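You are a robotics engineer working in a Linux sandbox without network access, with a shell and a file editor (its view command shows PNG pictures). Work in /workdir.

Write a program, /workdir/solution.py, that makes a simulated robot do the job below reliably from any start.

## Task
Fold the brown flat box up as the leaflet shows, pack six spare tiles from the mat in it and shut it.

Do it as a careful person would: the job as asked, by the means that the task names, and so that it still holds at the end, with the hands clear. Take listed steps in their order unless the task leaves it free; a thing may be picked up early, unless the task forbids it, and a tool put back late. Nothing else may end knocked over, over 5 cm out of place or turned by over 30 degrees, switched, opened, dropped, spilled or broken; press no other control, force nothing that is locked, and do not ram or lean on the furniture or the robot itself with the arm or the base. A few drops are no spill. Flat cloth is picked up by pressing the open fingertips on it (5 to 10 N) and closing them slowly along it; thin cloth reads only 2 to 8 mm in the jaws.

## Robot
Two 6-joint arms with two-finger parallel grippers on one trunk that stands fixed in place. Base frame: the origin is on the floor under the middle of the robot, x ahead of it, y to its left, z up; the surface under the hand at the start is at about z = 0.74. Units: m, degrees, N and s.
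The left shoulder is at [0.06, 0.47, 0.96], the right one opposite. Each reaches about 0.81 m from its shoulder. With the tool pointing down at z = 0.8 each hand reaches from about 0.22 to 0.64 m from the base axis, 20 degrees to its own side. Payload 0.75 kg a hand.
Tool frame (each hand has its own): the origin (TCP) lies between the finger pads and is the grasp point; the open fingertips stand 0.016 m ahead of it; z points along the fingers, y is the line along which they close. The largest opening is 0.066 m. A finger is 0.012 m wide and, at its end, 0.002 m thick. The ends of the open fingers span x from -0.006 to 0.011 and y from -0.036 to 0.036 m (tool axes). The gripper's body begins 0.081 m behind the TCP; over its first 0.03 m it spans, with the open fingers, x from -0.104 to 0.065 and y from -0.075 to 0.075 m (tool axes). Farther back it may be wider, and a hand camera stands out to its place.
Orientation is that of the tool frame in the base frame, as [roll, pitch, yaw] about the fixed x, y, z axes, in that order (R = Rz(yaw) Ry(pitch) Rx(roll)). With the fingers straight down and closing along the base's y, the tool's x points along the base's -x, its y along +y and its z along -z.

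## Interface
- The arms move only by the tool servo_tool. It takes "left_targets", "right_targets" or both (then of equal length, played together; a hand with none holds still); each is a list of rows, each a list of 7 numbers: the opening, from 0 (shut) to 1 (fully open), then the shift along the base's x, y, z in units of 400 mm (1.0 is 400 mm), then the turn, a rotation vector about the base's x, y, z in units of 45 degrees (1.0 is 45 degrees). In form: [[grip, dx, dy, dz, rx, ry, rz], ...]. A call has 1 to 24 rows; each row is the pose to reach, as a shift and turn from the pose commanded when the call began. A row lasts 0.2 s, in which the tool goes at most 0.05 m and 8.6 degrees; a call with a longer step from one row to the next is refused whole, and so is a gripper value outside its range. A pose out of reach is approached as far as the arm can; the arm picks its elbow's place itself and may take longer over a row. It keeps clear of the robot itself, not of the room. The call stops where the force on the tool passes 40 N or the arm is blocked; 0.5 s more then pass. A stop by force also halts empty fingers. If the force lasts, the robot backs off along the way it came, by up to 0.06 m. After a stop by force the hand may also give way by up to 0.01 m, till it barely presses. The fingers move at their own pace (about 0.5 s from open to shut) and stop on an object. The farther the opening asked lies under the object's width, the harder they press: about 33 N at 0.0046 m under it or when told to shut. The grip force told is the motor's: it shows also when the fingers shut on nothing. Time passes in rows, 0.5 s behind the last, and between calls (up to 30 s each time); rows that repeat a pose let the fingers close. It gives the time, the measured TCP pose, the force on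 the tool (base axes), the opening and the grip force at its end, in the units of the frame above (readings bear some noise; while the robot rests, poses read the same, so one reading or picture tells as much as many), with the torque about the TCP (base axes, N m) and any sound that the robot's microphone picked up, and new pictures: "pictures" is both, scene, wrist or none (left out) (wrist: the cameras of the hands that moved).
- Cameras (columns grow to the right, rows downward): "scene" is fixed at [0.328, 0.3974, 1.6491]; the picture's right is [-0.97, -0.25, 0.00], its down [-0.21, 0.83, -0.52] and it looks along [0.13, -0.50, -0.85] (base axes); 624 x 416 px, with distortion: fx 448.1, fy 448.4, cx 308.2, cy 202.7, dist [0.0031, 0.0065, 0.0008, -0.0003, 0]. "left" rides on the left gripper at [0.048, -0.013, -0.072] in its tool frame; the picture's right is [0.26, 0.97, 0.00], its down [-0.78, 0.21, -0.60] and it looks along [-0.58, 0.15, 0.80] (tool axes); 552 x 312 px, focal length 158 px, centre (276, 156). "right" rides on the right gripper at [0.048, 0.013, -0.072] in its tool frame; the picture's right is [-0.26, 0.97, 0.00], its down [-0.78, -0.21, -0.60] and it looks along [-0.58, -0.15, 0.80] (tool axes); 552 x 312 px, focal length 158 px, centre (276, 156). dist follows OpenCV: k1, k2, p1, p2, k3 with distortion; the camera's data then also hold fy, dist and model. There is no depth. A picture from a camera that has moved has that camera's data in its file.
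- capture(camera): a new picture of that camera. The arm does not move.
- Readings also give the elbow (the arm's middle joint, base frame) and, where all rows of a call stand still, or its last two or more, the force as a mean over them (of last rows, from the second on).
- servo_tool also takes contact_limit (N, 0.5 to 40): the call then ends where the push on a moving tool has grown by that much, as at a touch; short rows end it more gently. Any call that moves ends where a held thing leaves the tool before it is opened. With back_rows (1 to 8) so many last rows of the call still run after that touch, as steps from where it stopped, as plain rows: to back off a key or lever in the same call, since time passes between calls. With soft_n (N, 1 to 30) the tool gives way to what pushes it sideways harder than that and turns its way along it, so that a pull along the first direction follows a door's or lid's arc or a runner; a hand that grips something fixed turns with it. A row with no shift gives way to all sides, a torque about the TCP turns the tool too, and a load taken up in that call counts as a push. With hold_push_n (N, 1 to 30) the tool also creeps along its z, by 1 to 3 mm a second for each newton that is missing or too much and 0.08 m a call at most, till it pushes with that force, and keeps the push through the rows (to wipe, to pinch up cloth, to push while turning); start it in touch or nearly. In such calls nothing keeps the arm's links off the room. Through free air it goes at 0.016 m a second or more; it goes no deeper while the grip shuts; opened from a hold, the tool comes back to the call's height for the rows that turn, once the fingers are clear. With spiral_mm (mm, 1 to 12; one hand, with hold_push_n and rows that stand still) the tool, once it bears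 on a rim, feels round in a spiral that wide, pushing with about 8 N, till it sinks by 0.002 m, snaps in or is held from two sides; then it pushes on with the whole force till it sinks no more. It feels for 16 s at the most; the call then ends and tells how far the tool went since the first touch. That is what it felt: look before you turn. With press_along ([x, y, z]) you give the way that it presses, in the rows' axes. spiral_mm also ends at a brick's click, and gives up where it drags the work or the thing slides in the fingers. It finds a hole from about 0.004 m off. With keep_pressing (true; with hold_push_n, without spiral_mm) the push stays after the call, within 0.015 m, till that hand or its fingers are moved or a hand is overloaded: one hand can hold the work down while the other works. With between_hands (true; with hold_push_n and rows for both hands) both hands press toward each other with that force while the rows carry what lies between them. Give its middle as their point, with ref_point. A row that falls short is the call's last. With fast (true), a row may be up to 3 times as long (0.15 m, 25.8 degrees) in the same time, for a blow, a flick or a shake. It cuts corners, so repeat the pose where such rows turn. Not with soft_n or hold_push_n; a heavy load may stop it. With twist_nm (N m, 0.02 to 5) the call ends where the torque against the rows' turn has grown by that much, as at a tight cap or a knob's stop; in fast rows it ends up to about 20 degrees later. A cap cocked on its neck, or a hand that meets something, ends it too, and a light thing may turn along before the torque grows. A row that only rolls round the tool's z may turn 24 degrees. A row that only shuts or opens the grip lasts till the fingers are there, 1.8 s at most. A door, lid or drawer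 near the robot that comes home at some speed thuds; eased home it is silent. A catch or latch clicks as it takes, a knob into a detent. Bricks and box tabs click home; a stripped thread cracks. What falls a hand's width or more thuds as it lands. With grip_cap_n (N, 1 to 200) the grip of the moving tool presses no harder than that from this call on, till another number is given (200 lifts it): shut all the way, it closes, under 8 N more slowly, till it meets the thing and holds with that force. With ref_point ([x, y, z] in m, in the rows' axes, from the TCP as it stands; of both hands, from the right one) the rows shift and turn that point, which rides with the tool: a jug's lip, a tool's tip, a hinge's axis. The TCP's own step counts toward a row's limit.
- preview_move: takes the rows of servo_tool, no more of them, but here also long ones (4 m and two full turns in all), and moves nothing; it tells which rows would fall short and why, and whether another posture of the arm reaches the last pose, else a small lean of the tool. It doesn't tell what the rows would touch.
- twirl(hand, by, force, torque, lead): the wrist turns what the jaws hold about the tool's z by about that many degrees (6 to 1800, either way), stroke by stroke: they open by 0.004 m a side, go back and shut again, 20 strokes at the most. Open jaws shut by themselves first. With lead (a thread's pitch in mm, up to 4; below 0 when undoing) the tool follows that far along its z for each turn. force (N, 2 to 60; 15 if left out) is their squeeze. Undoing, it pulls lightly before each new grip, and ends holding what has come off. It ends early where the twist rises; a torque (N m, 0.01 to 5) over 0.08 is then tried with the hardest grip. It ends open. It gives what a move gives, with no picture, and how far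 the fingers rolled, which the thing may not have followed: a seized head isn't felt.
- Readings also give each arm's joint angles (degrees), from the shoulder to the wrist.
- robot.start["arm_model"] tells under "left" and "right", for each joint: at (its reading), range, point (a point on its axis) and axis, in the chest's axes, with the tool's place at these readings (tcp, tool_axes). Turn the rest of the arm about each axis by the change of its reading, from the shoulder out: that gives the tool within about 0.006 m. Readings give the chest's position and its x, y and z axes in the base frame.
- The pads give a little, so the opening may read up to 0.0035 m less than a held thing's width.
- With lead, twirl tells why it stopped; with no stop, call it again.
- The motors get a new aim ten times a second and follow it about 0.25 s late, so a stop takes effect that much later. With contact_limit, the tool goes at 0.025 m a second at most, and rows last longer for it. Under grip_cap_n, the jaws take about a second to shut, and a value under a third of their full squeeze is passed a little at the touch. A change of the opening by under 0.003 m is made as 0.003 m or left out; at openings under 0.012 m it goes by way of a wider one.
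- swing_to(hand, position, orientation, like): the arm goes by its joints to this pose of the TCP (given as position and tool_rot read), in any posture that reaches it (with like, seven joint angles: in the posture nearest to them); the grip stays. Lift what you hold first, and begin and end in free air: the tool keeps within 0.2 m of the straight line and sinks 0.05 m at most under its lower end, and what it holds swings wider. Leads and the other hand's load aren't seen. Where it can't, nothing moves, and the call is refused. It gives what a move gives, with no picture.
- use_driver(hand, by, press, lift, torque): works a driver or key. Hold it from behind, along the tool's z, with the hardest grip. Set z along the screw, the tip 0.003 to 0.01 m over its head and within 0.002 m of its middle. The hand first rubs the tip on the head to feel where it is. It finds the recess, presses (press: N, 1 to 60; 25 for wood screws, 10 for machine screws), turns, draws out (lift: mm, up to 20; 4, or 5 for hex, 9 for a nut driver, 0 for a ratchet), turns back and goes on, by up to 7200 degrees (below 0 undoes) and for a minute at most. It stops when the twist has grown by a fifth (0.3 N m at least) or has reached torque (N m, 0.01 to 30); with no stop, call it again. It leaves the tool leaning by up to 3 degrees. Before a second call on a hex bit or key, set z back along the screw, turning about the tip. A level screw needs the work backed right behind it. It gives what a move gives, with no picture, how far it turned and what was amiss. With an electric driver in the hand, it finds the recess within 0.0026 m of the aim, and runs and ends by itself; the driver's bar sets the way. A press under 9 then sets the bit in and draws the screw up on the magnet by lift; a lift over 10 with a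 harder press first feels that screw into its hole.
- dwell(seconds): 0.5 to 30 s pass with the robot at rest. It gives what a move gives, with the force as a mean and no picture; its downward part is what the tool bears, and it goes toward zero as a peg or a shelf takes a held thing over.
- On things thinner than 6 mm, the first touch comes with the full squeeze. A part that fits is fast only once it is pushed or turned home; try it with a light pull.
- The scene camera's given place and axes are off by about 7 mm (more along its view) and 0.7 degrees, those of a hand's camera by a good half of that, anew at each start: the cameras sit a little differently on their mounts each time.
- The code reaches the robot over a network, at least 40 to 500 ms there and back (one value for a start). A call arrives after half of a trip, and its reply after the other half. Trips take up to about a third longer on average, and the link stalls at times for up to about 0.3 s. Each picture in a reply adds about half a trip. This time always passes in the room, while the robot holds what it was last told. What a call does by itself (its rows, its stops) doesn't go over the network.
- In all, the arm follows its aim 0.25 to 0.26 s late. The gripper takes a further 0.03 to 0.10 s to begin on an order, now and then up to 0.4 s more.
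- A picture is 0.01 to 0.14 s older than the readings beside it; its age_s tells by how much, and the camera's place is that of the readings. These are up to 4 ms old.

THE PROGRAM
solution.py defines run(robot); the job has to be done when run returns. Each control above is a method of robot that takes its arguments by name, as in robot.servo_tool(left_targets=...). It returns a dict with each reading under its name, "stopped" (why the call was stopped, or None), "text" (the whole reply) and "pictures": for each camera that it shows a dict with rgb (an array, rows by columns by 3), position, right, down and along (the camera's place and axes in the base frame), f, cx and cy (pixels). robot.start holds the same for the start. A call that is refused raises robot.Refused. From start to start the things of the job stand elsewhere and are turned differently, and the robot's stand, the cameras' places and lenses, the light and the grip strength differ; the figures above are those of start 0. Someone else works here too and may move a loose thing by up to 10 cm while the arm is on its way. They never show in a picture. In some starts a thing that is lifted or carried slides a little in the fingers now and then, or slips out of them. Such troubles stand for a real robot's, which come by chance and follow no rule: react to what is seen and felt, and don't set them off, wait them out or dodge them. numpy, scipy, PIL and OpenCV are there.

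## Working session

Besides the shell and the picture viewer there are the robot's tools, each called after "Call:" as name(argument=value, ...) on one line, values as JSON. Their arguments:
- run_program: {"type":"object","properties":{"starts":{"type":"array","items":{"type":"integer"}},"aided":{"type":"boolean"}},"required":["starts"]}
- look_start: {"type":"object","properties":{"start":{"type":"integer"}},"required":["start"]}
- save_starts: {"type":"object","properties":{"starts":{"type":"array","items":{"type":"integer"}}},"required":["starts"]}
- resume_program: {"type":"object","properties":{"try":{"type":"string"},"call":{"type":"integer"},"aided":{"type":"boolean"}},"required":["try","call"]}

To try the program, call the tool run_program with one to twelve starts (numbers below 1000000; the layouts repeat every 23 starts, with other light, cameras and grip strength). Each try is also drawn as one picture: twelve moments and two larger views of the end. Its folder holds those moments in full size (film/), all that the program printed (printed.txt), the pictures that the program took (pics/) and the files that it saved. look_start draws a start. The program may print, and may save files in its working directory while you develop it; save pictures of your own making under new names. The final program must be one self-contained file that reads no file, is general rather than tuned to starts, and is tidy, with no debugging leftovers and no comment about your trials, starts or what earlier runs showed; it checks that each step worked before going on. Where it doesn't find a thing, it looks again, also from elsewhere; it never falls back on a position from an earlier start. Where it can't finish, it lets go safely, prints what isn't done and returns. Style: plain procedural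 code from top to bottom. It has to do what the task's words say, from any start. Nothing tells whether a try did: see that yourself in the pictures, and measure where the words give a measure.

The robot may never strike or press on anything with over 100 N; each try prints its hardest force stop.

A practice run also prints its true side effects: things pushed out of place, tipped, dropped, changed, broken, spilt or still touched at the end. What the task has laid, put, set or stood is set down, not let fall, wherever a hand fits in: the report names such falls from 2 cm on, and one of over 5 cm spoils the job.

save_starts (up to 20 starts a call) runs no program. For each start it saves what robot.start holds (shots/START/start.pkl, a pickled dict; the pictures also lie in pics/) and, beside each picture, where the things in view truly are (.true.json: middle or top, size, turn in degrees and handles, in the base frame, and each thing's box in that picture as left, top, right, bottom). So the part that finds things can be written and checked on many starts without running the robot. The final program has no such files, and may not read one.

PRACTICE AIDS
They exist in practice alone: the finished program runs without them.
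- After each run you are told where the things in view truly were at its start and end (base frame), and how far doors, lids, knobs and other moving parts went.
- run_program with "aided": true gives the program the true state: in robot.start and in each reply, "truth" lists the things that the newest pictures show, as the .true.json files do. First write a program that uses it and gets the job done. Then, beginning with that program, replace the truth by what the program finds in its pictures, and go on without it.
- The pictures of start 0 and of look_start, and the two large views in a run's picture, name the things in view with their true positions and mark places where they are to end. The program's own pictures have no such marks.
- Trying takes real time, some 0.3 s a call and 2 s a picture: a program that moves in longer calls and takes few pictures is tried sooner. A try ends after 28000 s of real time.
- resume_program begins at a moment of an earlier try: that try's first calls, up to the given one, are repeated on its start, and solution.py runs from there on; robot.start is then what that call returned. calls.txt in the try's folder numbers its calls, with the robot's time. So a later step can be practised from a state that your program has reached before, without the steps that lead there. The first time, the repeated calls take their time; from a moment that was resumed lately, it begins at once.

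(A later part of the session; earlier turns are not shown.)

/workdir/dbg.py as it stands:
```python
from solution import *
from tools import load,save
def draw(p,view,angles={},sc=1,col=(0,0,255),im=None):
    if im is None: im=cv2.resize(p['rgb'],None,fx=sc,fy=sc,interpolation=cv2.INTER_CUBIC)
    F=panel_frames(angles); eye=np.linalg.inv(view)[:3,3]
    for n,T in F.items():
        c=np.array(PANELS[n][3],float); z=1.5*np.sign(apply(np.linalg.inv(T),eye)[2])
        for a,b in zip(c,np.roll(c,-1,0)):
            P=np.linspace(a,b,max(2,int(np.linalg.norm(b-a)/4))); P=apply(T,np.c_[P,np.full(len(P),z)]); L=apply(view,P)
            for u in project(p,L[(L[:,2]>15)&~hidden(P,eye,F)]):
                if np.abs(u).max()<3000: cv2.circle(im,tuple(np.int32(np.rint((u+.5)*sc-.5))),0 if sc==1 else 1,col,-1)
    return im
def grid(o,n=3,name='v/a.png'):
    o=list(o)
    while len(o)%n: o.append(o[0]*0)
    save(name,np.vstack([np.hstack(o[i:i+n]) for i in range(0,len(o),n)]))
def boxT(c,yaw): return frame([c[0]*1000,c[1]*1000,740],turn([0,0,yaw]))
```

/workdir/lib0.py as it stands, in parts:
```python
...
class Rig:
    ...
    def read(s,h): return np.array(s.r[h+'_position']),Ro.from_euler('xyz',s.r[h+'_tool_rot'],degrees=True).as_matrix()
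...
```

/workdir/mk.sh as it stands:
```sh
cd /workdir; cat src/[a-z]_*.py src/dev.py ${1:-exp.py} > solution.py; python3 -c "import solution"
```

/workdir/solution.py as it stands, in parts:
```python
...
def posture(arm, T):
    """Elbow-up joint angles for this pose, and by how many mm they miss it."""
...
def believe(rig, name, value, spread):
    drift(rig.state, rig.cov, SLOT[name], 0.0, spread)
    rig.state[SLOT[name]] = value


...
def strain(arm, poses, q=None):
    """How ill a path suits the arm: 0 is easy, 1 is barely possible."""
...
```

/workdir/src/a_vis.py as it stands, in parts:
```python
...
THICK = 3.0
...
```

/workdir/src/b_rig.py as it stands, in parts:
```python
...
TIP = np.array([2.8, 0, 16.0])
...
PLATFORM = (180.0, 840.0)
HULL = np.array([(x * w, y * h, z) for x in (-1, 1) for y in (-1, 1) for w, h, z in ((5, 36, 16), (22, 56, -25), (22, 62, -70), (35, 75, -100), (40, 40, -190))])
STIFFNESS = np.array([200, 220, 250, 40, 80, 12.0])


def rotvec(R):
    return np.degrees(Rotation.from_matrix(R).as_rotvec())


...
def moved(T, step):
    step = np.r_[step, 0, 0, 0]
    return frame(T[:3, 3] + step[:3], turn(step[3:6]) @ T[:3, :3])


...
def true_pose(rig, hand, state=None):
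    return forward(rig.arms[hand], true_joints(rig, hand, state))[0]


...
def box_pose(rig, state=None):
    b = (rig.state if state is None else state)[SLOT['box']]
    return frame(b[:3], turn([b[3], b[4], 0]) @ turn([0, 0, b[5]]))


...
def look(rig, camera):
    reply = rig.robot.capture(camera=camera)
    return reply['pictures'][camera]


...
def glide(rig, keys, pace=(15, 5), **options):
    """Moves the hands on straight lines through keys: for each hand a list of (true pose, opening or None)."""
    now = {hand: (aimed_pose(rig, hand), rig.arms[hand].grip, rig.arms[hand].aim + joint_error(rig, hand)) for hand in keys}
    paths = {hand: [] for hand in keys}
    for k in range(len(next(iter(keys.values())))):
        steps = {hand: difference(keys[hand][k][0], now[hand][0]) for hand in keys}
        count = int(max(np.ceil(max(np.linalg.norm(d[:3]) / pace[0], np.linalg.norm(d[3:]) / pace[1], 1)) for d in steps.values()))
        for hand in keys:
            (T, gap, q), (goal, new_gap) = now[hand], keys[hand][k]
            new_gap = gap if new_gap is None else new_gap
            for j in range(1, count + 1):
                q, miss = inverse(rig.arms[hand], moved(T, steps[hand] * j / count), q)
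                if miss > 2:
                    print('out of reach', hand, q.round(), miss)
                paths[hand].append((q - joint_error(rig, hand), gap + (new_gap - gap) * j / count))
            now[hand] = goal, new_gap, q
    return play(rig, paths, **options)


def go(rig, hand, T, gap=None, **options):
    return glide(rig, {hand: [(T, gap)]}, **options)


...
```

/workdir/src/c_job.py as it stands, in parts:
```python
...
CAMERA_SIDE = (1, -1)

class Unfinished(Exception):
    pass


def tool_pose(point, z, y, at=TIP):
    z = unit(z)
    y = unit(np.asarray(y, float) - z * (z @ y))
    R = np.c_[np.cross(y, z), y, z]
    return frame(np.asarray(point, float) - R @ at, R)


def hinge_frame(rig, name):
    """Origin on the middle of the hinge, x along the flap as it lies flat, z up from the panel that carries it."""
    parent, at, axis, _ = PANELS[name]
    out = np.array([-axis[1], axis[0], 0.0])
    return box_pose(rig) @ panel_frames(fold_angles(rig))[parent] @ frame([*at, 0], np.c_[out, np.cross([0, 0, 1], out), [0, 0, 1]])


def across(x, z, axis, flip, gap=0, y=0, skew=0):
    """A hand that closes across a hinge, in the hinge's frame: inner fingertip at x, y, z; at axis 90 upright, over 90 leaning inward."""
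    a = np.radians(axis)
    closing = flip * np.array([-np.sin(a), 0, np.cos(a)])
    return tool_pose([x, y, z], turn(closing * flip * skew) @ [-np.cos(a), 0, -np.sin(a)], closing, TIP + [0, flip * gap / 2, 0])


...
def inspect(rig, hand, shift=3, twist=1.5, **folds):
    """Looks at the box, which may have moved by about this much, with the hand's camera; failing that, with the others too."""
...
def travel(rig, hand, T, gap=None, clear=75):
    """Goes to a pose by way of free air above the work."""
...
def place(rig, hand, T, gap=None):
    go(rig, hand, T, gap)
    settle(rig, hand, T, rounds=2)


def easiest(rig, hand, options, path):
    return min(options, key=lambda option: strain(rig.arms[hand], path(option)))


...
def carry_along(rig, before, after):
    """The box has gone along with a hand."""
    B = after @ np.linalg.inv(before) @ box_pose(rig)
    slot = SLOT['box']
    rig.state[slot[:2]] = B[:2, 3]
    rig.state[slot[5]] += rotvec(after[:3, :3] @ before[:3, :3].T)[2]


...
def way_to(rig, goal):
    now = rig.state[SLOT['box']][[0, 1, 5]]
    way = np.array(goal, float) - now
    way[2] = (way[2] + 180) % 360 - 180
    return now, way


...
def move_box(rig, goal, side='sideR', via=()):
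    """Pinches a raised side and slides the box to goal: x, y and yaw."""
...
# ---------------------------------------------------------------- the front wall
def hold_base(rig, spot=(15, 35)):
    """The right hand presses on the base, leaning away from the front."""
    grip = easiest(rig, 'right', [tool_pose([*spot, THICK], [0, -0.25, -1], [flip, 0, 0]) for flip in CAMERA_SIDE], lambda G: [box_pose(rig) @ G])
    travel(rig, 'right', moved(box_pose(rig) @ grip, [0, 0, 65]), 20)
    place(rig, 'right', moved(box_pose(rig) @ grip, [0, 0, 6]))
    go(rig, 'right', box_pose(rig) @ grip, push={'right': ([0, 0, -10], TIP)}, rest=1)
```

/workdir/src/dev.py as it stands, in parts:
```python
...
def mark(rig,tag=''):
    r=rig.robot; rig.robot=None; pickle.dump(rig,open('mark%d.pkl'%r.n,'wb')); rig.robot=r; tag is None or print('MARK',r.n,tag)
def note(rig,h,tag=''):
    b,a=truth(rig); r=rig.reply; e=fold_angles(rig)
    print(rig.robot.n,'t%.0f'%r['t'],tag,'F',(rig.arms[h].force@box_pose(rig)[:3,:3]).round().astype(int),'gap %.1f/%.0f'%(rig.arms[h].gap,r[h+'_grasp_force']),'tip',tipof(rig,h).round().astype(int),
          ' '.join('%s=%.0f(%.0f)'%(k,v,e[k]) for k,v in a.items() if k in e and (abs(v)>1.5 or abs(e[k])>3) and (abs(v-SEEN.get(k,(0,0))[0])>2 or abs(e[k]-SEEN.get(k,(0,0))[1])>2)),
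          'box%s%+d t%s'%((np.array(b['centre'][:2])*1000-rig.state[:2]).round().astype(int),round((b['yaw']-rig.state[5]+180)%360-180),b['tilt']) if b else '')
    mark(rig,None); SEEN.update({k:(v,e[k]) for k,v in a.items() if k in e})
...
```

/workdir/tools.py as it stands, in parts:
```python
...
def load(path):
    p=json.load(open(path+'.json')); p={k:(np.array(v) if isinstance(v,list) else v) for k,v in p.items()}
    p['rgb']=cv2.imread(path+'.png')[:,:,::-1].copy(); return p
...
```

```bash
cd /workdir; sed -n 68,100p src/b_rig.py; cat fits.py | head -50; cat sheet.py; ls runs; ls runs/032_start14 runs/032_start14/film
```

```text
    """Elbow-up joint angles for this pose, and by how many mm they miss it."""
    reach = T[:3, 3] - 190 * T[:3, 2] - arm.points[1]
    swing = np.degrees(np.arctan2(-np.sign(arm.points[1][1]) * reach[1], reach[0]))
    best = None
    for roll in (0, 120, -120):
        q, miss = inverse(arm, T, np.array([swing, 35, 90, 0, 55, roll]), 40)
        miss += max(0, abs(q[3]) - 120)
        if best is None or miss < best[1]:
            best = q, miss
        if miss < 0.1:
            break
    return best


def read_pose(reply, hand):
    return frame(np.array(reply[hand + '_position']) / MM, Rotation.from_euler('xyz', reply[hand + '_tool_rot'], degrees=True).as_matrix())


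def take_reply(rig, reply):
    rig.reply = reply
    for hand, arm in rig.arms.items():
        arm.read = read_pose(reply, hand)
        q = inverse(arm, arm.read, np.array(reply[hand + '_joint angles'])[JOINTS], 3)[0]
        change = q - getattr(arm, 'q', q)
        arm.q, arm.change, arm.gap = q, change, reply[hand + '_finger_gap'] / MM
        arm.force = np.array(reply[hand + '_force'])
        kept = np.exp(-np.linalg.norm(change * [1, 1, 1, 1, 1, 0.5]) / 25)
        drift(rig.state, rig.cov, SLOT[hand, 'play'], kept, PLAY)
        drift(arm.trail, arm.trail_cov, CHANCE, kept, TRAIL_SPREAD[CHANCE])


def true_joints(rig, hand, state=None):
    state = rig.state if state is None else state
import sys,glob,pickle,types
from dbg import *
def openrun(r):
    run=sorted(glob.glob('runs/%03d_*'%int(r)))[-1] if r!='l' else sorted(glob.glob('runs/*'))[-1]
    if '/' in str(r): run=r
    st,L,s,c=pickle.load(open(run+'/log.pkl','rb'))
    if 'arm_model' not in st or 'pictures' not in st or len(st['pictures'])<3:
        rig=pickle.load(open(sorted(glob.glob(run+'/mark*.pkl'))[0],'rb'))
    else: rig=set_up(types.SimpleNamespace(start=st))
    r=st
    for e in L:
        if 'left_position' in e['r']: r=e['r']
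        e['prev']=r
    return rig,L
def restore(rig,e,after=False):
    take_reply(rig,e['prev']); rig.state=e['after' if after and 'after' in e else 'state'].copy()
    if e['cov'] is not None: rig.cov=e['cov'].astype(float)
if __name__=='__main__':
    rig,L=openrun(sys.argv[1]); want=[int(a) for a in sys.argv[2:]]; o=[]
    caps=[e for e in L if e['r'].get('pictures')]
    if not want: print([(e['n'],list(e['r']['pictures'])[0][0],e.get('fit') and '%d/%.2f'%e['fit']) for e in caps])
    for e in caps:
        if e['n'] in want:
            restore(rig,e,True)
            for cam,p in e['r']['pictures'].items():
                sc=1.5 if len(want)<=4 else 1
                im=draw(p,np.linalg.inv(camera_pose(rig,cam))@box_pose(rig),fold_angles(rig),sc)
                im=cv2.resize(im,(int(552*sc),int(312*sc)),interpolation=cv2.INTER_AREA); cv2.putText(im,'%d %s'%(e['n'],e.get('fit') and '%d/%.2f'%e['fit']),(3,18),0,.6,(0,0,255),2); o.append(im)
    if o: grid(o,2 if len(want)<=4 else 3)
import sys,glob,cv2,numpy as np
run=sorted(glob.glob('runs/%03d_*'%int(sys.argv[1])))[-1] if sys.argv[1]!='l' else sorted(glob.glob('runs/*'))[-1]
pat=sys.argv[2] if len(sys.argv)>2 else '*'
lo=int(sys.argv[3]) if len(sys.argv)>3 else 1; hi=int(sys.argv[4]) if len(sys.argv)>4 else 9999
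f=[x for x in sorted(glob.glob(run+'/pics/*_%s.png'%pat),key=lambda x:int(x.split('/')[-1].split('_')[0])) if lo<=int(x.split('/')[-1].split('_')[0])<=hi][:12]
o=[]
for x in f:
    im=cv2.imread(x); im=cv2.resize(im,(552,312)) if im.shape[0]==312 else cv2.copyMakeBorder(cv2.resize(im,(468,312),interpolation=cv2.INTER_AREA),0,0,42,42,0)
    cv2.putText(im,x.split('/')[-1][:-4],(3,18),0,.6,(255,0,0),2); o.append(im)
while len(o)%3: o.append(o[0]*0)
cv2.imwrite('v/a.png',np.vstack([np.hstack(o[i:i+3]) for i in range(0,len(o),3)])); print(run,len(f))
003_start0
004_start0
005_start0
006_start0
007_start0
008_start0
009_start17
010_start17
011_start17
012_start17
013_start17
014_start17
015_start17
015_start20
016_start17
017_start17
018_start17
019_start0
019_start17
020_start0
021_start18
022_start18
023_start18
024_start18
025_start18
026_start3
027_start14
028_start14
029_start14
030_start14
031_start14
032_start14
runs/032_start14:
calls.txt
film
film.png
log.pkl
mark188.pkl
mark190.pkl
mark194.pkl
mark203.pkl
mark205.pkl
mark209.pkl
mark216.pkl
mark218.pkl
mark222.pkl
mark233.pkl
mark240.pkl
mark245.pkl
pics
printed.txt
solution.py

runs/032_start14/film:
00_370s.png
01_391s.png
02_391s.png
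03_413s.png
04_413s.png
05_436s.png
06_436s.png
07_460s.png
08_460s.png
09_484s.png
10_484s.png
11_503s.png
```

View /workdir/runs/032_start14/film.png

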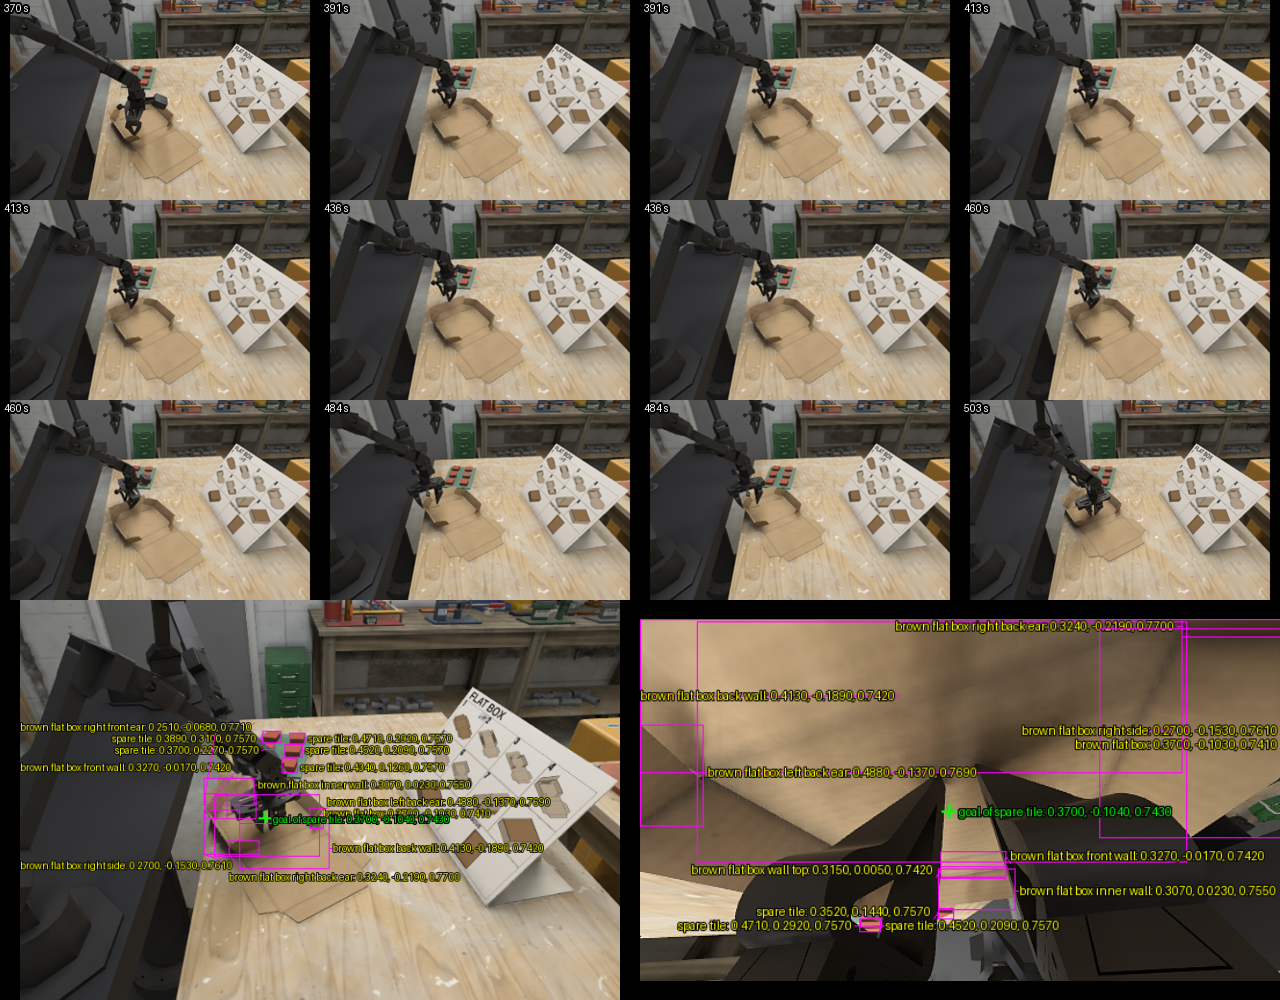

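```bash
cd /workdir; tail -20 runs/032_start14/printed.txt; nproc
```

```text
188 t391 shut F [-7 -5 15] gap 44.6/9 tip [   2 -143    1] fearL=61(60) fearR=61(61) sideL=69(72) sideR=63(64) box[0 4]+0 t0
190 t399 top F [ 3  0 17] gap 42.1/6 tip [   1 -134   20] inner=44(0) rim=11(0) box[0 3]+0 t0
  call 191 stopped in row 1 (right hand): the held thing left the tool; the commanded pose is now the measured one
194 t407 rest F [ 0  0 -2] gap 53.6/0 tip [  -3 -148   56] inner=19(21) bearL=58(57) box[3 2]+0 t0
203 t423 shut F [-5 -3 16] gap 42.3/9 tip [   3 -140    3]  box[2 2]+0 t0
205 t429 top F [ 6  2 18] gap 39.1/6 tip [   3 -132   19] inner=62(20) rim=9(-0) box[2 2]+0 t0
209 t436 rest F [-1  0 -3] gap 54.3/0 tip [   3 -144   50] inner=30(32) bearR=59(60) box[2 3]+0 t0
216 t450 shut F [-7 -2 16] gap 38.9/9 tip [   0 -137    2]  box[1 3]+0 t0
218 t456 top F [ 2  2 18] gap 33.4/6 tip [  -1 -130   17] inner=77(32) rim=6(-1) box[2 2]+0 t0
222 t463 rest F [ 1  0 -2] gap 54.5/0 tip [  -1 -144   49] inner=38(40) box[1 2]+0 t0
MARK 222 inner
233 t484 moved F [ 1  0 -2] gap 62.1/0 tip [103  -3  69]  box[1 1]+1 t0
MARK 233 moved
MARK 240 held
245 t502 hover F [ 0  3 -1] gap 66.0/0 tip [  -4 -127   74]  box[2 3]-1 t0
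1
MARK 245 end
2
```

```bash
cd /workdir; cat > exp.py <<'E'
RESUME=('032',245)
def experiment(rig):
    h='left'; f=1
    H=hinge_frame(rig,'front')
    def U(x,z,a,g): return H@across(x,z,a,f,g)
    place(rig,h,U(100,45,50,0),0); inspect(rig,h); H=hinge_frame(rig,'front')
    place(rig,h,U(92,8,50,0),0); note(rig,h,'start')
    for k in [(75,10,50,0),(60,25,48,0),(48,42,45,20),(30,56,45,36),(10,62,45,36),(-8,61,45,36),(-25,55,45,36),(-29,49,54,37),(-31,35,72,34),(-23,21,83,24),(-10,15,90,10),(-6,15,90,0)]:
        go(rig,h,U(*k),k[3],pace=(6,4),grip_cap_n=30); p=look(rig,'left'); note(rig,h,str(k))
E
sh mk.sh
```

```text
(no output)
```

Call:
resume_program(try="032_start14", call=245, aided=true)

```text
start 14: the program ran to its end; ended at 593 s after 38 calls; force stops 3, the hardest at 42 N; side effects: tile box is still touched; tile box inner is still touched; picture: runs/033_start14/film.png
truly, at the start (base frame, m): brown flat box middle [0.416, -0.17, 0.741], turned -175.0 degrees; spare tile middle [0.389, 0.31, 0.757], turned 162.0 degrees; brown flat box inside top [0.416, -0.172, 0.743], turned -175.0 degrees; spare tile middle [0.434, 0.126, 0.757], turned 165.0 degrees; spare tile middle [0.352, 0.144, 0.757], turned 163.0 degrees; spare tile middle [0.452, 0.209, 0.757], turned 170.0 degrees; spare tile middle [0.37, 0.227, 0.757], turned 175.0 degrees; spare tile middle [0.471, 0.292, 0.757], turned 172.0 degrees; mat middle [0.411, 0.218, 0.744], turned 168.0 degrees; brown flat box right front ear middle [0.285, -0.084, 0.741], turned to -0.0 degrees (shut 90.0, open 0.0); brown flat box right side middle [0.293, -0.181, 0.741], turned to 0.0 degrees (shut 90.0, open 0.0); brown flat box wall top middle [0.405, -0.05,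 0.741], turned to -0.0 degrees (shut 90.0, open 0.0); brown flat box front wall middle [0.407, -0.075, 0.741], turned to -0.0 degrees (shut 90.0, open 0.0); brown flat box inner wall middle [0.403, -0.026, 0.741], turned to 0.0 degrees (shut 90.0, open 0.0); brown flat box right back ear middle [0.302, -0.276, 0.741], turned to 0.0 degrees (shut 90.0, open 0.0); brown flat box back wall middle [0.424, -0.265, 0.741], turned to -0.0 degrees (shut 90.0, open 0.0)
truly, at the end (base frame, m): brown flat box middle [0.397, -0.126, 0.741], turned -153.0 degrees; spare tile middle [0.389, 0.31, 0.757], turned 162.0 degrees; brown flat box inside top [0.398, -0.128, 0.743], turned -153.0 degrees; spare tile middle [0.452, 0.209, 0.757], turned 170.0 degrees; spare tile middle [0.471, 0.292, 0.757], turned 172.0 degrees; brown flat box wall top middle [0.358, -0.048, 0.786], turned to 1.5 degrees (shut 90.0, open 0.0); brown flat box front wall middle [0.361, -0.055, 0.762], turned to 73.0 degrees (shut 90.0, open 0.0); brown flat box inner wall middle [0.361, -0.055, 0.809], turned to 38.8 degrees (shut 90.0, open 0.0); brown flat box back wall middle [0.441, -0.212, 0.742], turned to 0.0 degrees (shut 90.0, open 0.0); brown flat box right front ear middle [0.282, -0.104, 0.775], turned to 87.3 degrees (shut 90.0, open 0.0); brown flat box right back ear middle [0.348, -0.245, 0.771], turned to 59.1 degrees (shut 90.0, open 0.0); brown flat box left front ear middle [0.447, -0.021, 0.775], turned to 88.1 degrees (shut 90.0, open 0.0); brown flat box left back ear middle [0.522, -0.157, 0.771], turned to 57.7 degrees (shut 90.0, open 0.0); brown flat box right side middle [0.295, -0.178, 0.759], turned to 53.4 degrees (shut 90.0, open 0.0); brown flat box lid middle [0.482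, -0.292, 0.742], turned to -0.0 degrees (shut 90.0, open 0.0); brown flat box left side middle [0.499, -0.075, 0.759], turned to 54.8 degrees (shut 90.0, open 0.0)
truly, parts that move: brown flat box right front ear turns from 90 (shut) to 0 (open) degrees: -0 at the start, -0 to 151.2 on the way, 87.3 at the end; brown flat box right side turns from 90 (shut) to 0 (open) degrees: 0 at the start, 0 to 89 on the way, 53.4 at the end; brown flat box wall top turns from 90 (shut) to 0 (open) degrees: -0 at the start, -3.2 to 11.3 on the way, 1.5 at the end; brown flat box front wall turns from 90 (shut) to 0 (open) degrees: -0 at the start, -1.8 to 114.9 on the way, 73 at the end; brown flat box inner wall turns from 90 (shut) to 0 (open) degrees: 0 at the start, 0 to 76.8 on the way, 38.8 at the end; brown flat box right back ear turns from 90 (shut) to 0 (open) degrees: 0 at the start, 0 to 59.5 on the way, 59.1 at the end; brown flat box back wall turns from 90 (shut) to 0 (open) degrees: -0 at the start, -0 to -0 on the way, 0 at the end; brown flat box right lid wing turns from 90 (shut) to 0 (open) degrees: 0 at the start, 0 to 0 on the way, 0 at the end
    2. -175.] 284.1499898075412
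out of reach left [  62.   36.  102.  175.    2. -175.] 297.7081094582235
out of reach left [  62.   36.  102.  175.    2. -175.] 311.26414540628446
270 t570 (-8, 61, 45, 36) F [ 3 -8  7] gap 36.8/0 tip [ 10 -81  48] inner=36(42) front=90(0) fearR=95(61) fearL=94(60) box[4 4]-2 t0
out of reach left [  62.   36.  102.  175.    2. -175.] 13.535768960841258
out of reach left [  62.   36.  102.  175.    2. -175.] 27.07505124976001
out of reach left [  62.   36.  102.  175.    1. -175.] 40.61847822498376
out of reach left [  62.   36.  101.  175.    1. -175.] 54.16598894617209
out of reach left [  62.   37.  101.  175.    1. -175.] 67.71744940103117
out of reach left [  62.   37.  101.  175.    1. -175.] 81.27264839650607
out of reach left [  62.   37.  101.  175.    1. -175.] 94.83129748153675
out of reach left [  62.   37.  101.  175.    1. -175.] 108.39303543318873
out of reach left [  62.   37.  100.  175.    1. -175.] 121.95743734884137
out of reach left [  62.   37.  100.  175.    1. -175.] 133.85176862997957
out of reach left [  62.   37.  100.  167.    1. -175.] 121.32142362699238
273 t578 (-25, 55, 45, 36) F [-3 -6  6] gap 36.8/0 tip [-10 -65  37] rim=4(-5) front=115(0) sideR=54(64) fearL=154(60) fearR=151(61) box[4 4]-2 t0
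275 t582 (-29, 49, 54, 37) F [-1 -3  5] gap 37.0/0 tip [ -8 -64  38] fearR=148(61) fearL=151(60) box[4 4]-2 t0
  call 276 stopped in row 5 (left hand): the force on the tool passed its limit at 42 N (the readings are from after the stop) (hand on the other arm); the commanded pose is now the measured one
277 t584 (-31, 35, 72, 34) F [-3  2  4] gap 34.3/1 tip [  4 -51  43] rim=7(-5) inner=55(42) sideR=54(64) sideL=54(72) box[ 9 -1]-2 t0
  call 278 stopped in row 6 (left hand): the force on the tool passed its limit at 41 N (the readings are from after the stop) (hand on the other arm); the commanded pose is now the measured one
279 t586 (-23, 21, 83, 24) F [0 6 4] gap 26.7/0 tip [ -4 -54  51] rim=3(-5) inner=41(42) front=106(0) fearR=123(61) fearL=123(60) box[16 -7]-2 t0
  call 280 stopped in row 6 (left hand): the force on the tool passed its limit at 40 N (the readings are from after the stop) (hand on the other arm); the commanded pose is now the measured one
281 t589 (-10, 15, 90, 10) F [0 5 3] gap 14.3/0 tip [-10 -61  51] inner=38(42) rim=1(-5) front=75(0) fearR=87(61) fearL=88(60) box[ 28 -21]-2 t0
283 t592 (-6, 15, 90, 0) F [-1 -8  1] gap 0.0/18 tip [  0 -65  27]  box[ 28 -21]-2 t0
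MARK 283 end
```

```bash
cd /workdir; grep -v "out of reach left" runs/033_start14/printed.txt | head -12; grep -m3 -n "out of reach" runs/033_start14/printed.txt; python3 - <<'E'
import pickle
st,L,s,c=pickle.load(open('runs/033_start14/log.pkl','rb'))
for e in L:
    if 'left_position' in e['r'] and e['name']!='capture': print(e['n'],e['r']['left_joint angles'])
E
python3 sheet.py l left 0 20
```

```text
  call 246 left hand out of reach, approached as far as the arm can: row 13 (row 13: joint 6 at its end (1 is at the shoulder); short by 0.008 m and 1.0 degrees)
  call 250 left hand out of reach, approached as far as the arm can: row 18 (row 18: the arm would meet the robot's body; short by 0.004 m and 0.0 degrees)
  call 252 left hand out of reach, approached as far as the arm can: row 11 (row 11: the arm would meet the robot's body; short by 0.003 m and 0.0 degrees)
252 t529 start F [ 0 -1  1] gap 0.0/19 tip [  14 -169    7] inner=38(42) rim=0(-5) bearR=59(60) sideR=63(64) fearR=61(61) bearL=58(56) sideL=69(72) box[2 4]-2 t0
255 t535 (75, 10, 50, 0) F [  0 -11   8] gap 0.0/19 tip [  14 -158    5]  box[2 4]-2 t0
258 t542 (60, 25, 48, 0) F [ 1 -3 -1] gap 0.0/19 tip [  15 -140   19] inner=61(42) rim=6(-5) fearL=60(60) box[2 4]-2 t0
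261 t549 (48, 42, 45, 20) F [ 1  2 -4] gap 18.9/0 tip [  17 -139   23] inner=54(42) front=8(0) box[3 4]-2 t0
264 t556 (30, 56, 45, 36) F [ -1 -10   0] gap 36.8/0 tip [  11 -127   32] inner=62(42) rim=8(-5) front=23(0) box[3 4]-2 t0
267 t563 (10, 62, 45, 36) F [  2 -10   6] gap 37.0/1 tip [  11 -103   43] rim=3(-5) inner=39(42) front=63(0) fearR=73(61) sideR=58(64) fearL=74(60) box[3 4]-2 t0
270 t570 (-8, 61, 45, 36) F [ 3 -8  7] gap 36.8/0 tip [ 10 -81  48] inner=36(42) front=90(0) fearR=95(61) fearL=94(60) box[4 4]-2 t0
273 t578 (-25, 55, 45, 36) F [-3 -6  6] gap 36.8/0 tip [-10 -65  37] rim=4(-5) front=115(0) sideR=54(64) fearL=154(60) fearR=151(61) box[4 4]-2 t0
275 t582 (-29, 49, 54, 37) F [-1 -3  5] gap 37.0/0 tip [ -8 -64  38] fearR=148(61) fearL=151(60) box[4 4]-2 t0
1:out of reach left [  61.   26.  114.  107.    1. -175.] 76.45572673591857
2:out of reach left [  61.   26.  117.  159.    3. -175.] 258.06076477159513
3:out of reach left [  62.   25.  120.  173.    5. -175.] 307.3063884901043
246 [61.3, 24.3, 0.0, 120.8, 170.1, 5.3, -174.7]
247 [61.7, 25.9, 0.0, 122.7, 171.9, 8.1, -175.0]
248 [61.7, 25.2, 0.0, 122.3, 171.4, 7.6, -174.4]
250 [62.7, 32.3, 0.0, 119.1, 171.1, 10.0, -174.9]
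251 [62.7, 32.6, 0.0, 118.7, 171.5, 9.7, -175.6]
252 [62.6, 32.8, 0.0, 118.6, 171.0, 9.8, -175.4]
253 [62.7, 34.1, 0.0, 115.4, 169.1, 6.9, -172.9]
254 [62.6, 34.2, 0.0, 115.2, 168.4, 6.8, -172.3]
256 [62.8, 33.9, 0.0, 113.0, 172.0, 6.4, -175.8]
257 [62.8, 33.8, 0.0, 113.0, 172.6, 6.6, -176.3]
259 [63.0, 33.4, 0.0, 113.9, 172.5, 8.8, -175.7]
260 [63.0, 33.4, 0.0, 113.9, 171.8, 8.8, -175.2]
262 [62.5, 33.3, 0.0, 111.7, 172.4, 7.0, -175.3]
263 [62.3, 33.3, 0.0, 111.4, 169.4, 6.7, -172.6]
265 [62.3, 34.4, 0.0, 106.7, 170.9, 4.0, -174.2]
266 [62.3, 34.5, 0.0, 106.5, 171.3, 4.0, -174.5]
268 [62.3, 36.4, 0.0, 101.9, 171.3, 3.0, -174.9]
269 [62.3, 36.4, 0.0, 101.8, 170.7, 3.0, -174.2]
271 [61.3, 39.2, 0.0, 98.6, 103.7, -0.2, -176.4]
272 [61.2, 39.8, 0.0, 97.6, 84.1, -0.2, -176.2]
274 [61.4, 39.9, 0.0, 97.4, 84.3, -0.3, -176.7]
276 [59.9, 42.8, 0.0, 83.4, 13.6, 24.7, -103.6]
278 [60.2, 46.8, 0.0, 69.1, 2.7, 46.8, -93.1]
280 [60.5, 58.2, 0.0, 44.4, -0.8, 75.5, -91.1]
282 [61.6, 61.8, 0.0, 41.9, -1.1, 76.8, -91.1]Traceback (most recent call last):
  File "/workdir/sheet.py", line 11, in <module>
    cv2.imwrite('v/a.png',np.vstack([np.hstack(o[i:i+3]) for i in range(0,len(o),3)])); print(run,len(f))
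                          ~~~~~~~~~^^^^^^^^^^^^^^^^^^^^^^^^^^^^^^^^^^^^^^^^^^^^^^^^^^
    return _nx.concatenate(arrs, 0, dtype=dtype, casting=casting)
           ~~~~~~~~~~~~~~~^^^^^^^^^^^^^^^^^^^^^^^^^^^^^^^^^^^^^^^
ValueError: need at least one array to concatenate
```

View /workdir/runs/033_start14/film.png

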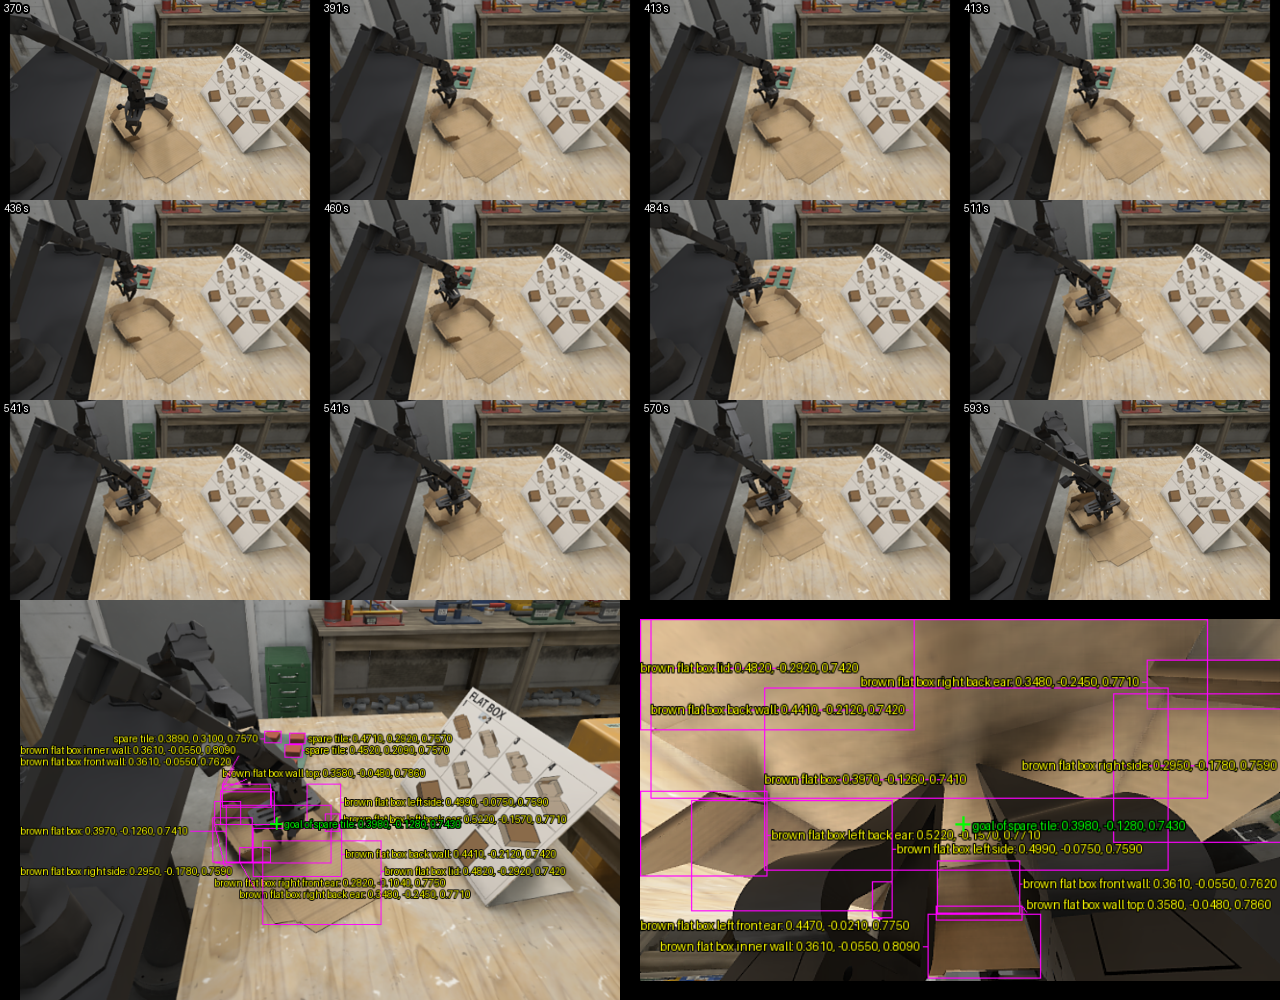

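```bash
cd /workdir
cat > scan2.py <<'E'
import pickle,glob,sys,itertools
from solution import *
rig=pickle.load(open('runs/032_start14/mark245.pkl','rb'))
print(rig.arms['left'].limits.T)
believe(rig,'folds',0,.01)
def at(c): believe(rig,'box',[c[0],c[1],740,0,0,c[2]],1)
at((370,-103,207)); H=hinge_frame(rig,'front'); print(strain(rig.arms['left'],[H@across(92,8,50,1,0)]),posture(rig.arms['left'],H@across(92,8,50,1,0)))
scoop=[(92,8,55,0),(55,8,50,0),(25,15,45,0),(-3,30,45,0)]
roll=[(45,62,45,36),(-25,55,45,36),(-31,35,72,34),(-8,15,88,10)]
for name,keys,cys in (('scoop',scoop,(-185,)),('roll',roll,(-140,-115))):
  for cy in cys:
    print(name,cy)
    for yaw in (170,180,190,200,215,230):
        row=[]
        for cx in (330,360,390,420):
            at((cx,cy,yaw)); H=hinge_frame(rig,'front')
            r=min((strain(rig.arms['left'],[H@across(x,z,a,f,g,skew=s0+(s1-s0)*(a-45)/43) for x,z,a,g in keys]),f,s0,s1) for f in (1,-1) for s0 in (-20,0,20) for s1 in ((-20,0,20) if name=='roll' else (s0,)))
            row.append('%5.2f %2d %3d %3d'%r)
        print(yaw,' | '.join(row))
E
time python3 scan2.py
```

```text
[[-175. -104.    2. -175. -105. -175.]
 [ 175.   70.  178.  175.  126.  175.]]
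0.15860519873477197 (array([ 60.9,  32.3, 120.7,  -5.9, -13. , -85.9]), np.float64(0.0004908216908021014))
scoop -185
170  0.40 -1   0   0 |  0.54 -1   0   0 |  0.53 -1  20  20 |  0.47 -1  20  20
180  0.34 -1   0   0 |  0.37 -1   0   0 |  0.46 -1   0   0 |  0.69 -1   0   0
190  0.41 -1 -20 -20 |  0.52 -1   0   0 |  0.43 -1   0   0 |  0.44 -1   0   0
200  0.32 -1 -20 -20 |  0.37 -1 -20 -20 |  0.47 -1 -20 -20 |  0.51  1  20  20
215  1.81 -1 -20 -20 |  0.59 -1 -20 -20 |  0.51 -1 -20 -20 |  0.45 -1 -20 -20
230  4.14 -1 -20 -20 |  3.24  1 -20 -20 |  3.39 -1   0   0 |  1.40 -1   0   0
roll -140
170  0.47 -1   0  20 |  0.63 -1   0  20 |  1.18 -1  20  20 |  3.31  1  20 -20
180  0.52 -1 -20  20 |  0.69  1  20  20 |  1.61 -1   0  20 |  8.31  1 -20 -20
190  0.66 -1 -20  20 |  1.06 -1   0  20 |  3.19 -1   0   0 | 15.58  1 -20 -20
200  1.01 -1 -20   0 |  4.36  1   0   0 |  3.69 -1  20 -20 |  3.46  1   0 -20
215  1.14  1 -20 -20 |  2.56  1   0 -20 |  4.54 -1   0   0 |  3.76 -1  20 -20
230  2.63 -1 -20 -20 |  2.07  1 -20 -20 |  3.13  1  20 -20 | 16.20 -1  20 -20
roll -115
170  0.48 -1   0  20 |  0.42 -1   0  20 |  0.50 -1   0  20 |  0.79 -1   0  20
180  0.36 -1 -20  20 |  0.41  1  20  20 |  0.54 -1   0  20 |  0.88 -1   0  20
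190  0.47 -1 -20  20 |  0.47 -1 -20  20 |  0.65 -1 -20  20 |  1.28 -1   0  20
200  0.59 -1 -20   0 |  0.62 -1 -20  20 |  1.00 -1 -20  20 |  3.70  1 -20 -20
215  1.14  1 -20 -20 |  0.95  1 -20 -20 |  1.43  1  20 -20 |  5.03  1  20  20
230  2.63 -1 -20 -20 |  2.07  1 -20   0 |  2.17  1 -20 -20 |  1.68  1   0 -20
real	0m9.263s
user	0m9.172s
sys	0m0.100s
```

```bash
cd /workdir; python3 - <<'E'
import re
s=open('src/b_rig.py').read()
s=s.replace("""                if miss > 2:
                    print('out of reach', hand, q.round(), miss)
""","""                if miss > 8:
                    raise Unfinished('the %s hand cannot reach the work' % hand)
""")
s=s.replace("""    if miss > 2:
        print('out of reach', hand, goal.round(), miss)
""","""    if miss > 8:
        raise Unfinished('the %s hand cannot reach the work' % hand)
""")
s=s.replace("""for w, h, z in ((5, 36, 16), (22, 56, -25), (22, 62, -70), (35, 75, -100), (40, 40, -190))])""",
"""for w, h, z in ((5, 36, 16), (22, 56, -25), (22, 62, -70), (35, 75, -100), (40, 40, -190))]
                + [(-104, y, z) for y in (-25, 25) for z in (-85, -125)])""")
s=s.replace("""def rotvec(R):""","""class Unfinished(Exception):
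    pass


def rotvec(R):""")
open('src/b_rig.py','w').write(s)
s=open('src/c_job.py').read()
s=s.replace("""class Unfinished(Exception):
    pass


""","")
s=s[:s.index('def hold_base')]+'''def hold_base(rig, spot=(0, 30)):
    """The right hand presses on the base, leaning away from the front. Returns its pose on the box."""
    lean = np.array([0, -0.6, -1])
    grip = easiest(rig, 'right', [tool_pose([*spot, THICK], lean, [0, flip, 0]) for flip in CAMERA_SIDE], lambda G: [box_pose(rig) @ G])
    travel(rig, 'right', moved(box_pose(rig) @ grip, [0, 0, 65]), 0)
    place(rig, 'right', moved(box_pose(rig) @ grip, [0, 0, 6]))
    go(rig, 'right', box_pose(rig) @ grip, push={'right': ([0, 0, -10], TIP)}, rest=1)
    return grip


def drag_held(rig, grip, goal):
    """The hand that presses on the base drags the box till its middle is at goal."""
    before = true_pose(rig, 'right')
    go(rig, 'right', moved(box_pose(rig) @ grip, [*way_to(rig, [*goal, 0])[1][:2], 0]), pace=(8, 4), push={'right': ([0, 0, -10], TIP)}, rest=1)
    carry_along(rig, before, true_pose(rig, 'right'))
'''
open('src/c_job.py','w').write(s)
E
cat > exp.py <<'E'
RESUME=('032',222)
def experiment(rig):
    move_box(rig,(360,-185,182)); grip=hold_base(rig); mark(rig,'held')
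    h='left'; f=-1
    def U(x,z,a,g,s=0): return hinge_frame(rig,'front')@across(x,z,a,f,g,skew=s)
    travel(rig,h,U(80,75,55,50),50); inspect(rig,h); note(rig,h,'hover')
    place(rig,h,U(100,25,55,0),0); place(rig,h,U(94,7,55,0),0); note(rig,h,'start')
    for ks in [[(70,8,52,0),(55,12,50,0)],[(30,18,45,0)],[(14,26,45,0),(-3,28,45,0)]]:
        glide(rig,{h:[(U(*k),k[3]) for k in ks]},pace=(6,4),grip_cap_n=30); p=look(rig,'left'); note(rig,h,str(ks[-1]))
    glide(rig,{h:[(U(*k),k[3]) for k in [(35,25,45,0),(60,45,45,0),(65,85,50,50)]]})
    believe(rig,'front',50,10); inspect(rig,h,inner=8,rim=5,fearL=8,fearR=8,sideL=5,sideR=5); note(rig,h,'scooped')
    drag_held(rig,grip,(360,-120)); travel(rig,h,U(65,85,50,50,-10),50); inspect(rig,h,6,2); note(rig,h,'dragged')
    place(rig,h,U(50,62,45,36,-10),36); note(rig,h,'ready')
    for k in [(10,62,45,36),(-10,60,45,36),(-24,55,45,36),(-29,49,54,37),(-31,35,72,34),(-23,21,83,24),(-10,15,88,10),(-6,15,88,0)]:
        go(rig,h,U(*k,-10+30*(k[2]-45)/43),k[3],pace=(6,4),grip_cap_n=30); p=look(rig,'left'); note(rig,h,str(k))
E
sh mk.sh
```

```text
(no output)
```

Call:
resume_program(try="032_start14", call=222, aided=true)

```text
start 14: the program ran to its end; ended at 548 s after 59 calls; force stops 1, the hardest at 43 N; side effects: tile box is still touched; tile box inner is still touched; picture: runs/034_start14/film.png
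truly, at the start (base frame, m): brown flat box middle [0.416, -0.17, 0.741], turned -175.0 degrees; spare tile middle [0.389, 0.31, 0.757], turned 162.0 degrees; brown flat box inside top [0.416, -0.172, 0.743], turned -175.0 degrees; spare tile middle [0.434, 0.126, 0.757], turned 165.0 degrees; spare tile middle [0.352, 0.144, 0.757], turned 163.0 degrees; spare tile middle [0.452, 0.209, 0.757], turned 170.0 degrees; spare tile middle [0.37, 0.227, 0.757], turned 175.0 degrees; spare tile middle [0.471, 0.292, 0.757], turned 172.0 degrees; mat middle [0.411, 0.218, 0.744], turned 168.0 degrees; brown flat box right front ear middle [0.285, -0.084, 0.741], turned to -0.0 degrees (shut 90.0, open 0.0); brown flat box right side middle [0.293, -0.181, 0.741], turned to 0.0 degrees (shut 90.0, open 0.0); brown flat box wall top middle [0.405, -0.05, 0.741], turned to -0.0 degrees (shut 90.0, open 0.0); brown flat box front wall middle [0.407, -0.075, 0.741], turned to -0.0 degrees (shut 90.0, open 0.0); brown flat box inner wall middle [0.403, -0.026, 0.741], turned to 0.0 degrees (shut 90.0, open 0.0); brown flat box right back ear middle [0.302, -0.276, 0.741], turned to 0.0 degrees (shut 90.0, open 0.0); brown flat box back wall middle [0.424, -0.265, 0.741], turned to -0.0 degrees (shut 90.0, open 0.0)
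truly, at the end (base frame, m): brown flat box middle [0.369, -0.129, 0.741], turned -180.0 degrees; spare tile middle [0.389, 0.31, 0.757], turned 162.0 degrees; brown flat box inside top [0.369, -0.13, 0.743], turned -180.0 degrees; spare tile middle [0.434, 0.126, 0.757], turned 165.0 degrees; spare tile middle [0.352, 0.144, 0.757], turned 163.0 degrees; spare tile middle [0.452, 0.209, 0.757], turned 170.0 degrees; spare tile middle [0.37, 0.227, 0.757], turned 175.0 degrees; spare tile middle [0.471, 0.292, 0.757], turned 172.0 degrees; brown flat box inner wall middle [0.369, -0.066, 0.798], turned to 72.1 degrees (shut 90.0, open 0.0); brown flat box wall top middle [0.369, -0.047, 0.787], turned to 7.9 degrees (shut 90.0, open 0.0); brown flat box front wall middle [0.369, -0.051, 0.763], turned to 79.6 degrees (shut 90.0, open 0.0); brown flat box back wall middle [0.369, -0.224, 0.742], turned to 0.0 degrees (shut 90.0, open 0.0); brown flat box left front ear middle [0.452, -0.057, 0.771], turned to 88.1 degrees (shut 90.0, open 0.0); brown flat box right front ear middle [0.284, -0.06, 0.772], turned to 93.5 degrees (shut 90.0, open 0.0); brown flat box left back ear middle [0.459, -0.212, 0.769], turned to 57.7 degrees (shut 90.0, open 0.0); brown flat box right back ear middle [0.278, -0.212, 0.77], turned to 59.0 degrees (shut 90.0, open 0.0)
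truly, parts that move: brown flat box right front ear turns from 90 (shut) to 0 (open) degrees: -0 at the start, -0 to 104.8 on the way, 93.5 at the end; brown flat box right side turns from 90 (shut) to 0 (open) degrees: 0 at the start, 0 to 89.6 on the way, 63.1 at the end; brown flat box wall top turns from 90 (shut) to 0 (open) degrees: -0 at the start, -3.2 to 12.3 on the way, 7.9 at the end; brown flat box front wall turns from 90 (shut) to 0 (open) degrees: -0 at the start, -1.8 to 91.2 on the way, 79.6 at the end; brown flat box inner wall turns from 90 (shut) to 0 (open) degrees: 0 at the start, 0 to 76.8 on the way, 72.1 at the end; brown flat box right back ear turns from 90 (shut) to 0 (open) degrees: 0 at the start, 0 to 59.5 on the way, 59 at the end; brown flat box back wall turns from 90 (shut) to 0 (open) degrees: -0 at the start, -0 to 0.1 on the way, 0 at the end; brown flat box right lid wing turns from 90 (shut) to 0 (open) degrees: 0 at the start, 0 to 0 on the way, 0 at the end
234 t484 moved F [ 1  1 -3] gap 62.1/0 tip [105  -1  69] sideR=63(65) fearR=61(61) bearR=59(60) inner=38(41) box[1 1]+1 t0
MARK 241 held
244 t501 hover F [-1  1  1] gap 49.9/0 tip [   1 -172   64] bearL=58(57) sideL=69(72) box[2 2]+1 t0
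248 t507 start F [ 2 -2  0] gap 0.0/17 tip [   1 -168    8]  box[3 3]+1 t0
250 t509 (55, 12, 50, 0) F [ 2 -6  3] gap 0.0/17 tip [  -2 -131   13] inner=61(42) rim=6(-3) front=4(0) fearL=61(60) box[3 3]+1 t0
252 t512 (30, 18, 45, 0) F [  6 -30   6] gap 0.0/17 tip [ -10 -120    7] inner=56(42) front=9(0) box[ 8 -2]+0 t0
  call 253 stopped in row 3 (right hand): the force on the tool passed its limit at 43 N (the readings are from after the stop); the commanded pose is now the measured one
254 t514 (-3, 28, 45, 0) F [-3  2 -1] gap 0.0/17 tip [ -14 -118    7]  box[11 -7]-1 t0
   FIX 256 front 9 56
256 t517 scooped F [-3  4 -3] gap 49.9/0 tip [   5 -158   90] inner=38(39) rim=1(-3) sideL=69(70) front=9(9) box[ 8 -3]+1 t0
262 t526 dragged F [ 3 -4  1] gap 49.9/0 tip [  -1 -160   71] sideR=63(62) box[4 0]+1 t0
265 t530 ready F [-5  3 -4] gap 36.1/0 tip [   1 -136   51]  box[4 1]+1 t0
267 t532 (10, 62, 45, 36) F [  3 -11   3] gap 36.8/2 tip [  -5 -102   50] inner=72(41) rim=10(-3) front=26(10) box[4 1]+1 t0
269 t535 (-10, 60, 45, 36) F [  4 -12  13] gap 35.2/0 tip [ -9 -77  65] inner=76(41) front=62(10) fearL=77(62) fearR=83(61) box[4 1]+1 t0
271 t537 (-24, 55, 45, 36) F [ 2 -6 16] gap 34.3/0 tip [ -9 -58  68] inner=69(41) rim=10(-3) front=84(10) fearL=100(62) fearR=104(61) box[4 1]+1 t0
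273 t539 (-29, 49, 54, 37) F [ 1 -4  7] gap 36.3/0 tip [ -9 -55  67] inner=60(41) rim=7(-3) fearL=95(62) fearR=98(61) box[4 1]+1 t0
275 t542 (-31, 35, 72, 34) F [-1 -5 15] gap 33.8/0 tip [-10 -50  62] inner=58(41) front=91(10) fearL=101(62) fearR=104(61) box[4 1]+1 t0
277 t544 (-23, 21, 83, 24) F [ 0 -3 18] gap 27.8/10 tip [-11 -50  60] inner=64(41) box[4 1]+1 t0
279 t546 (-10, 15, 88, 10) F [ 0 -3 20] gap 16.1/14 tip [-11 -53  63] inner=70(41) front=81(10) fearL=90(62) fearR=94(61) box[4 1]+1 t0
281 t548 (-6, 15, 88, 0) F [ 2 -5 22] gap 16.1/24 tip [-10 -54  62]  box[4 1]+1 t0
MARK 281 end
```

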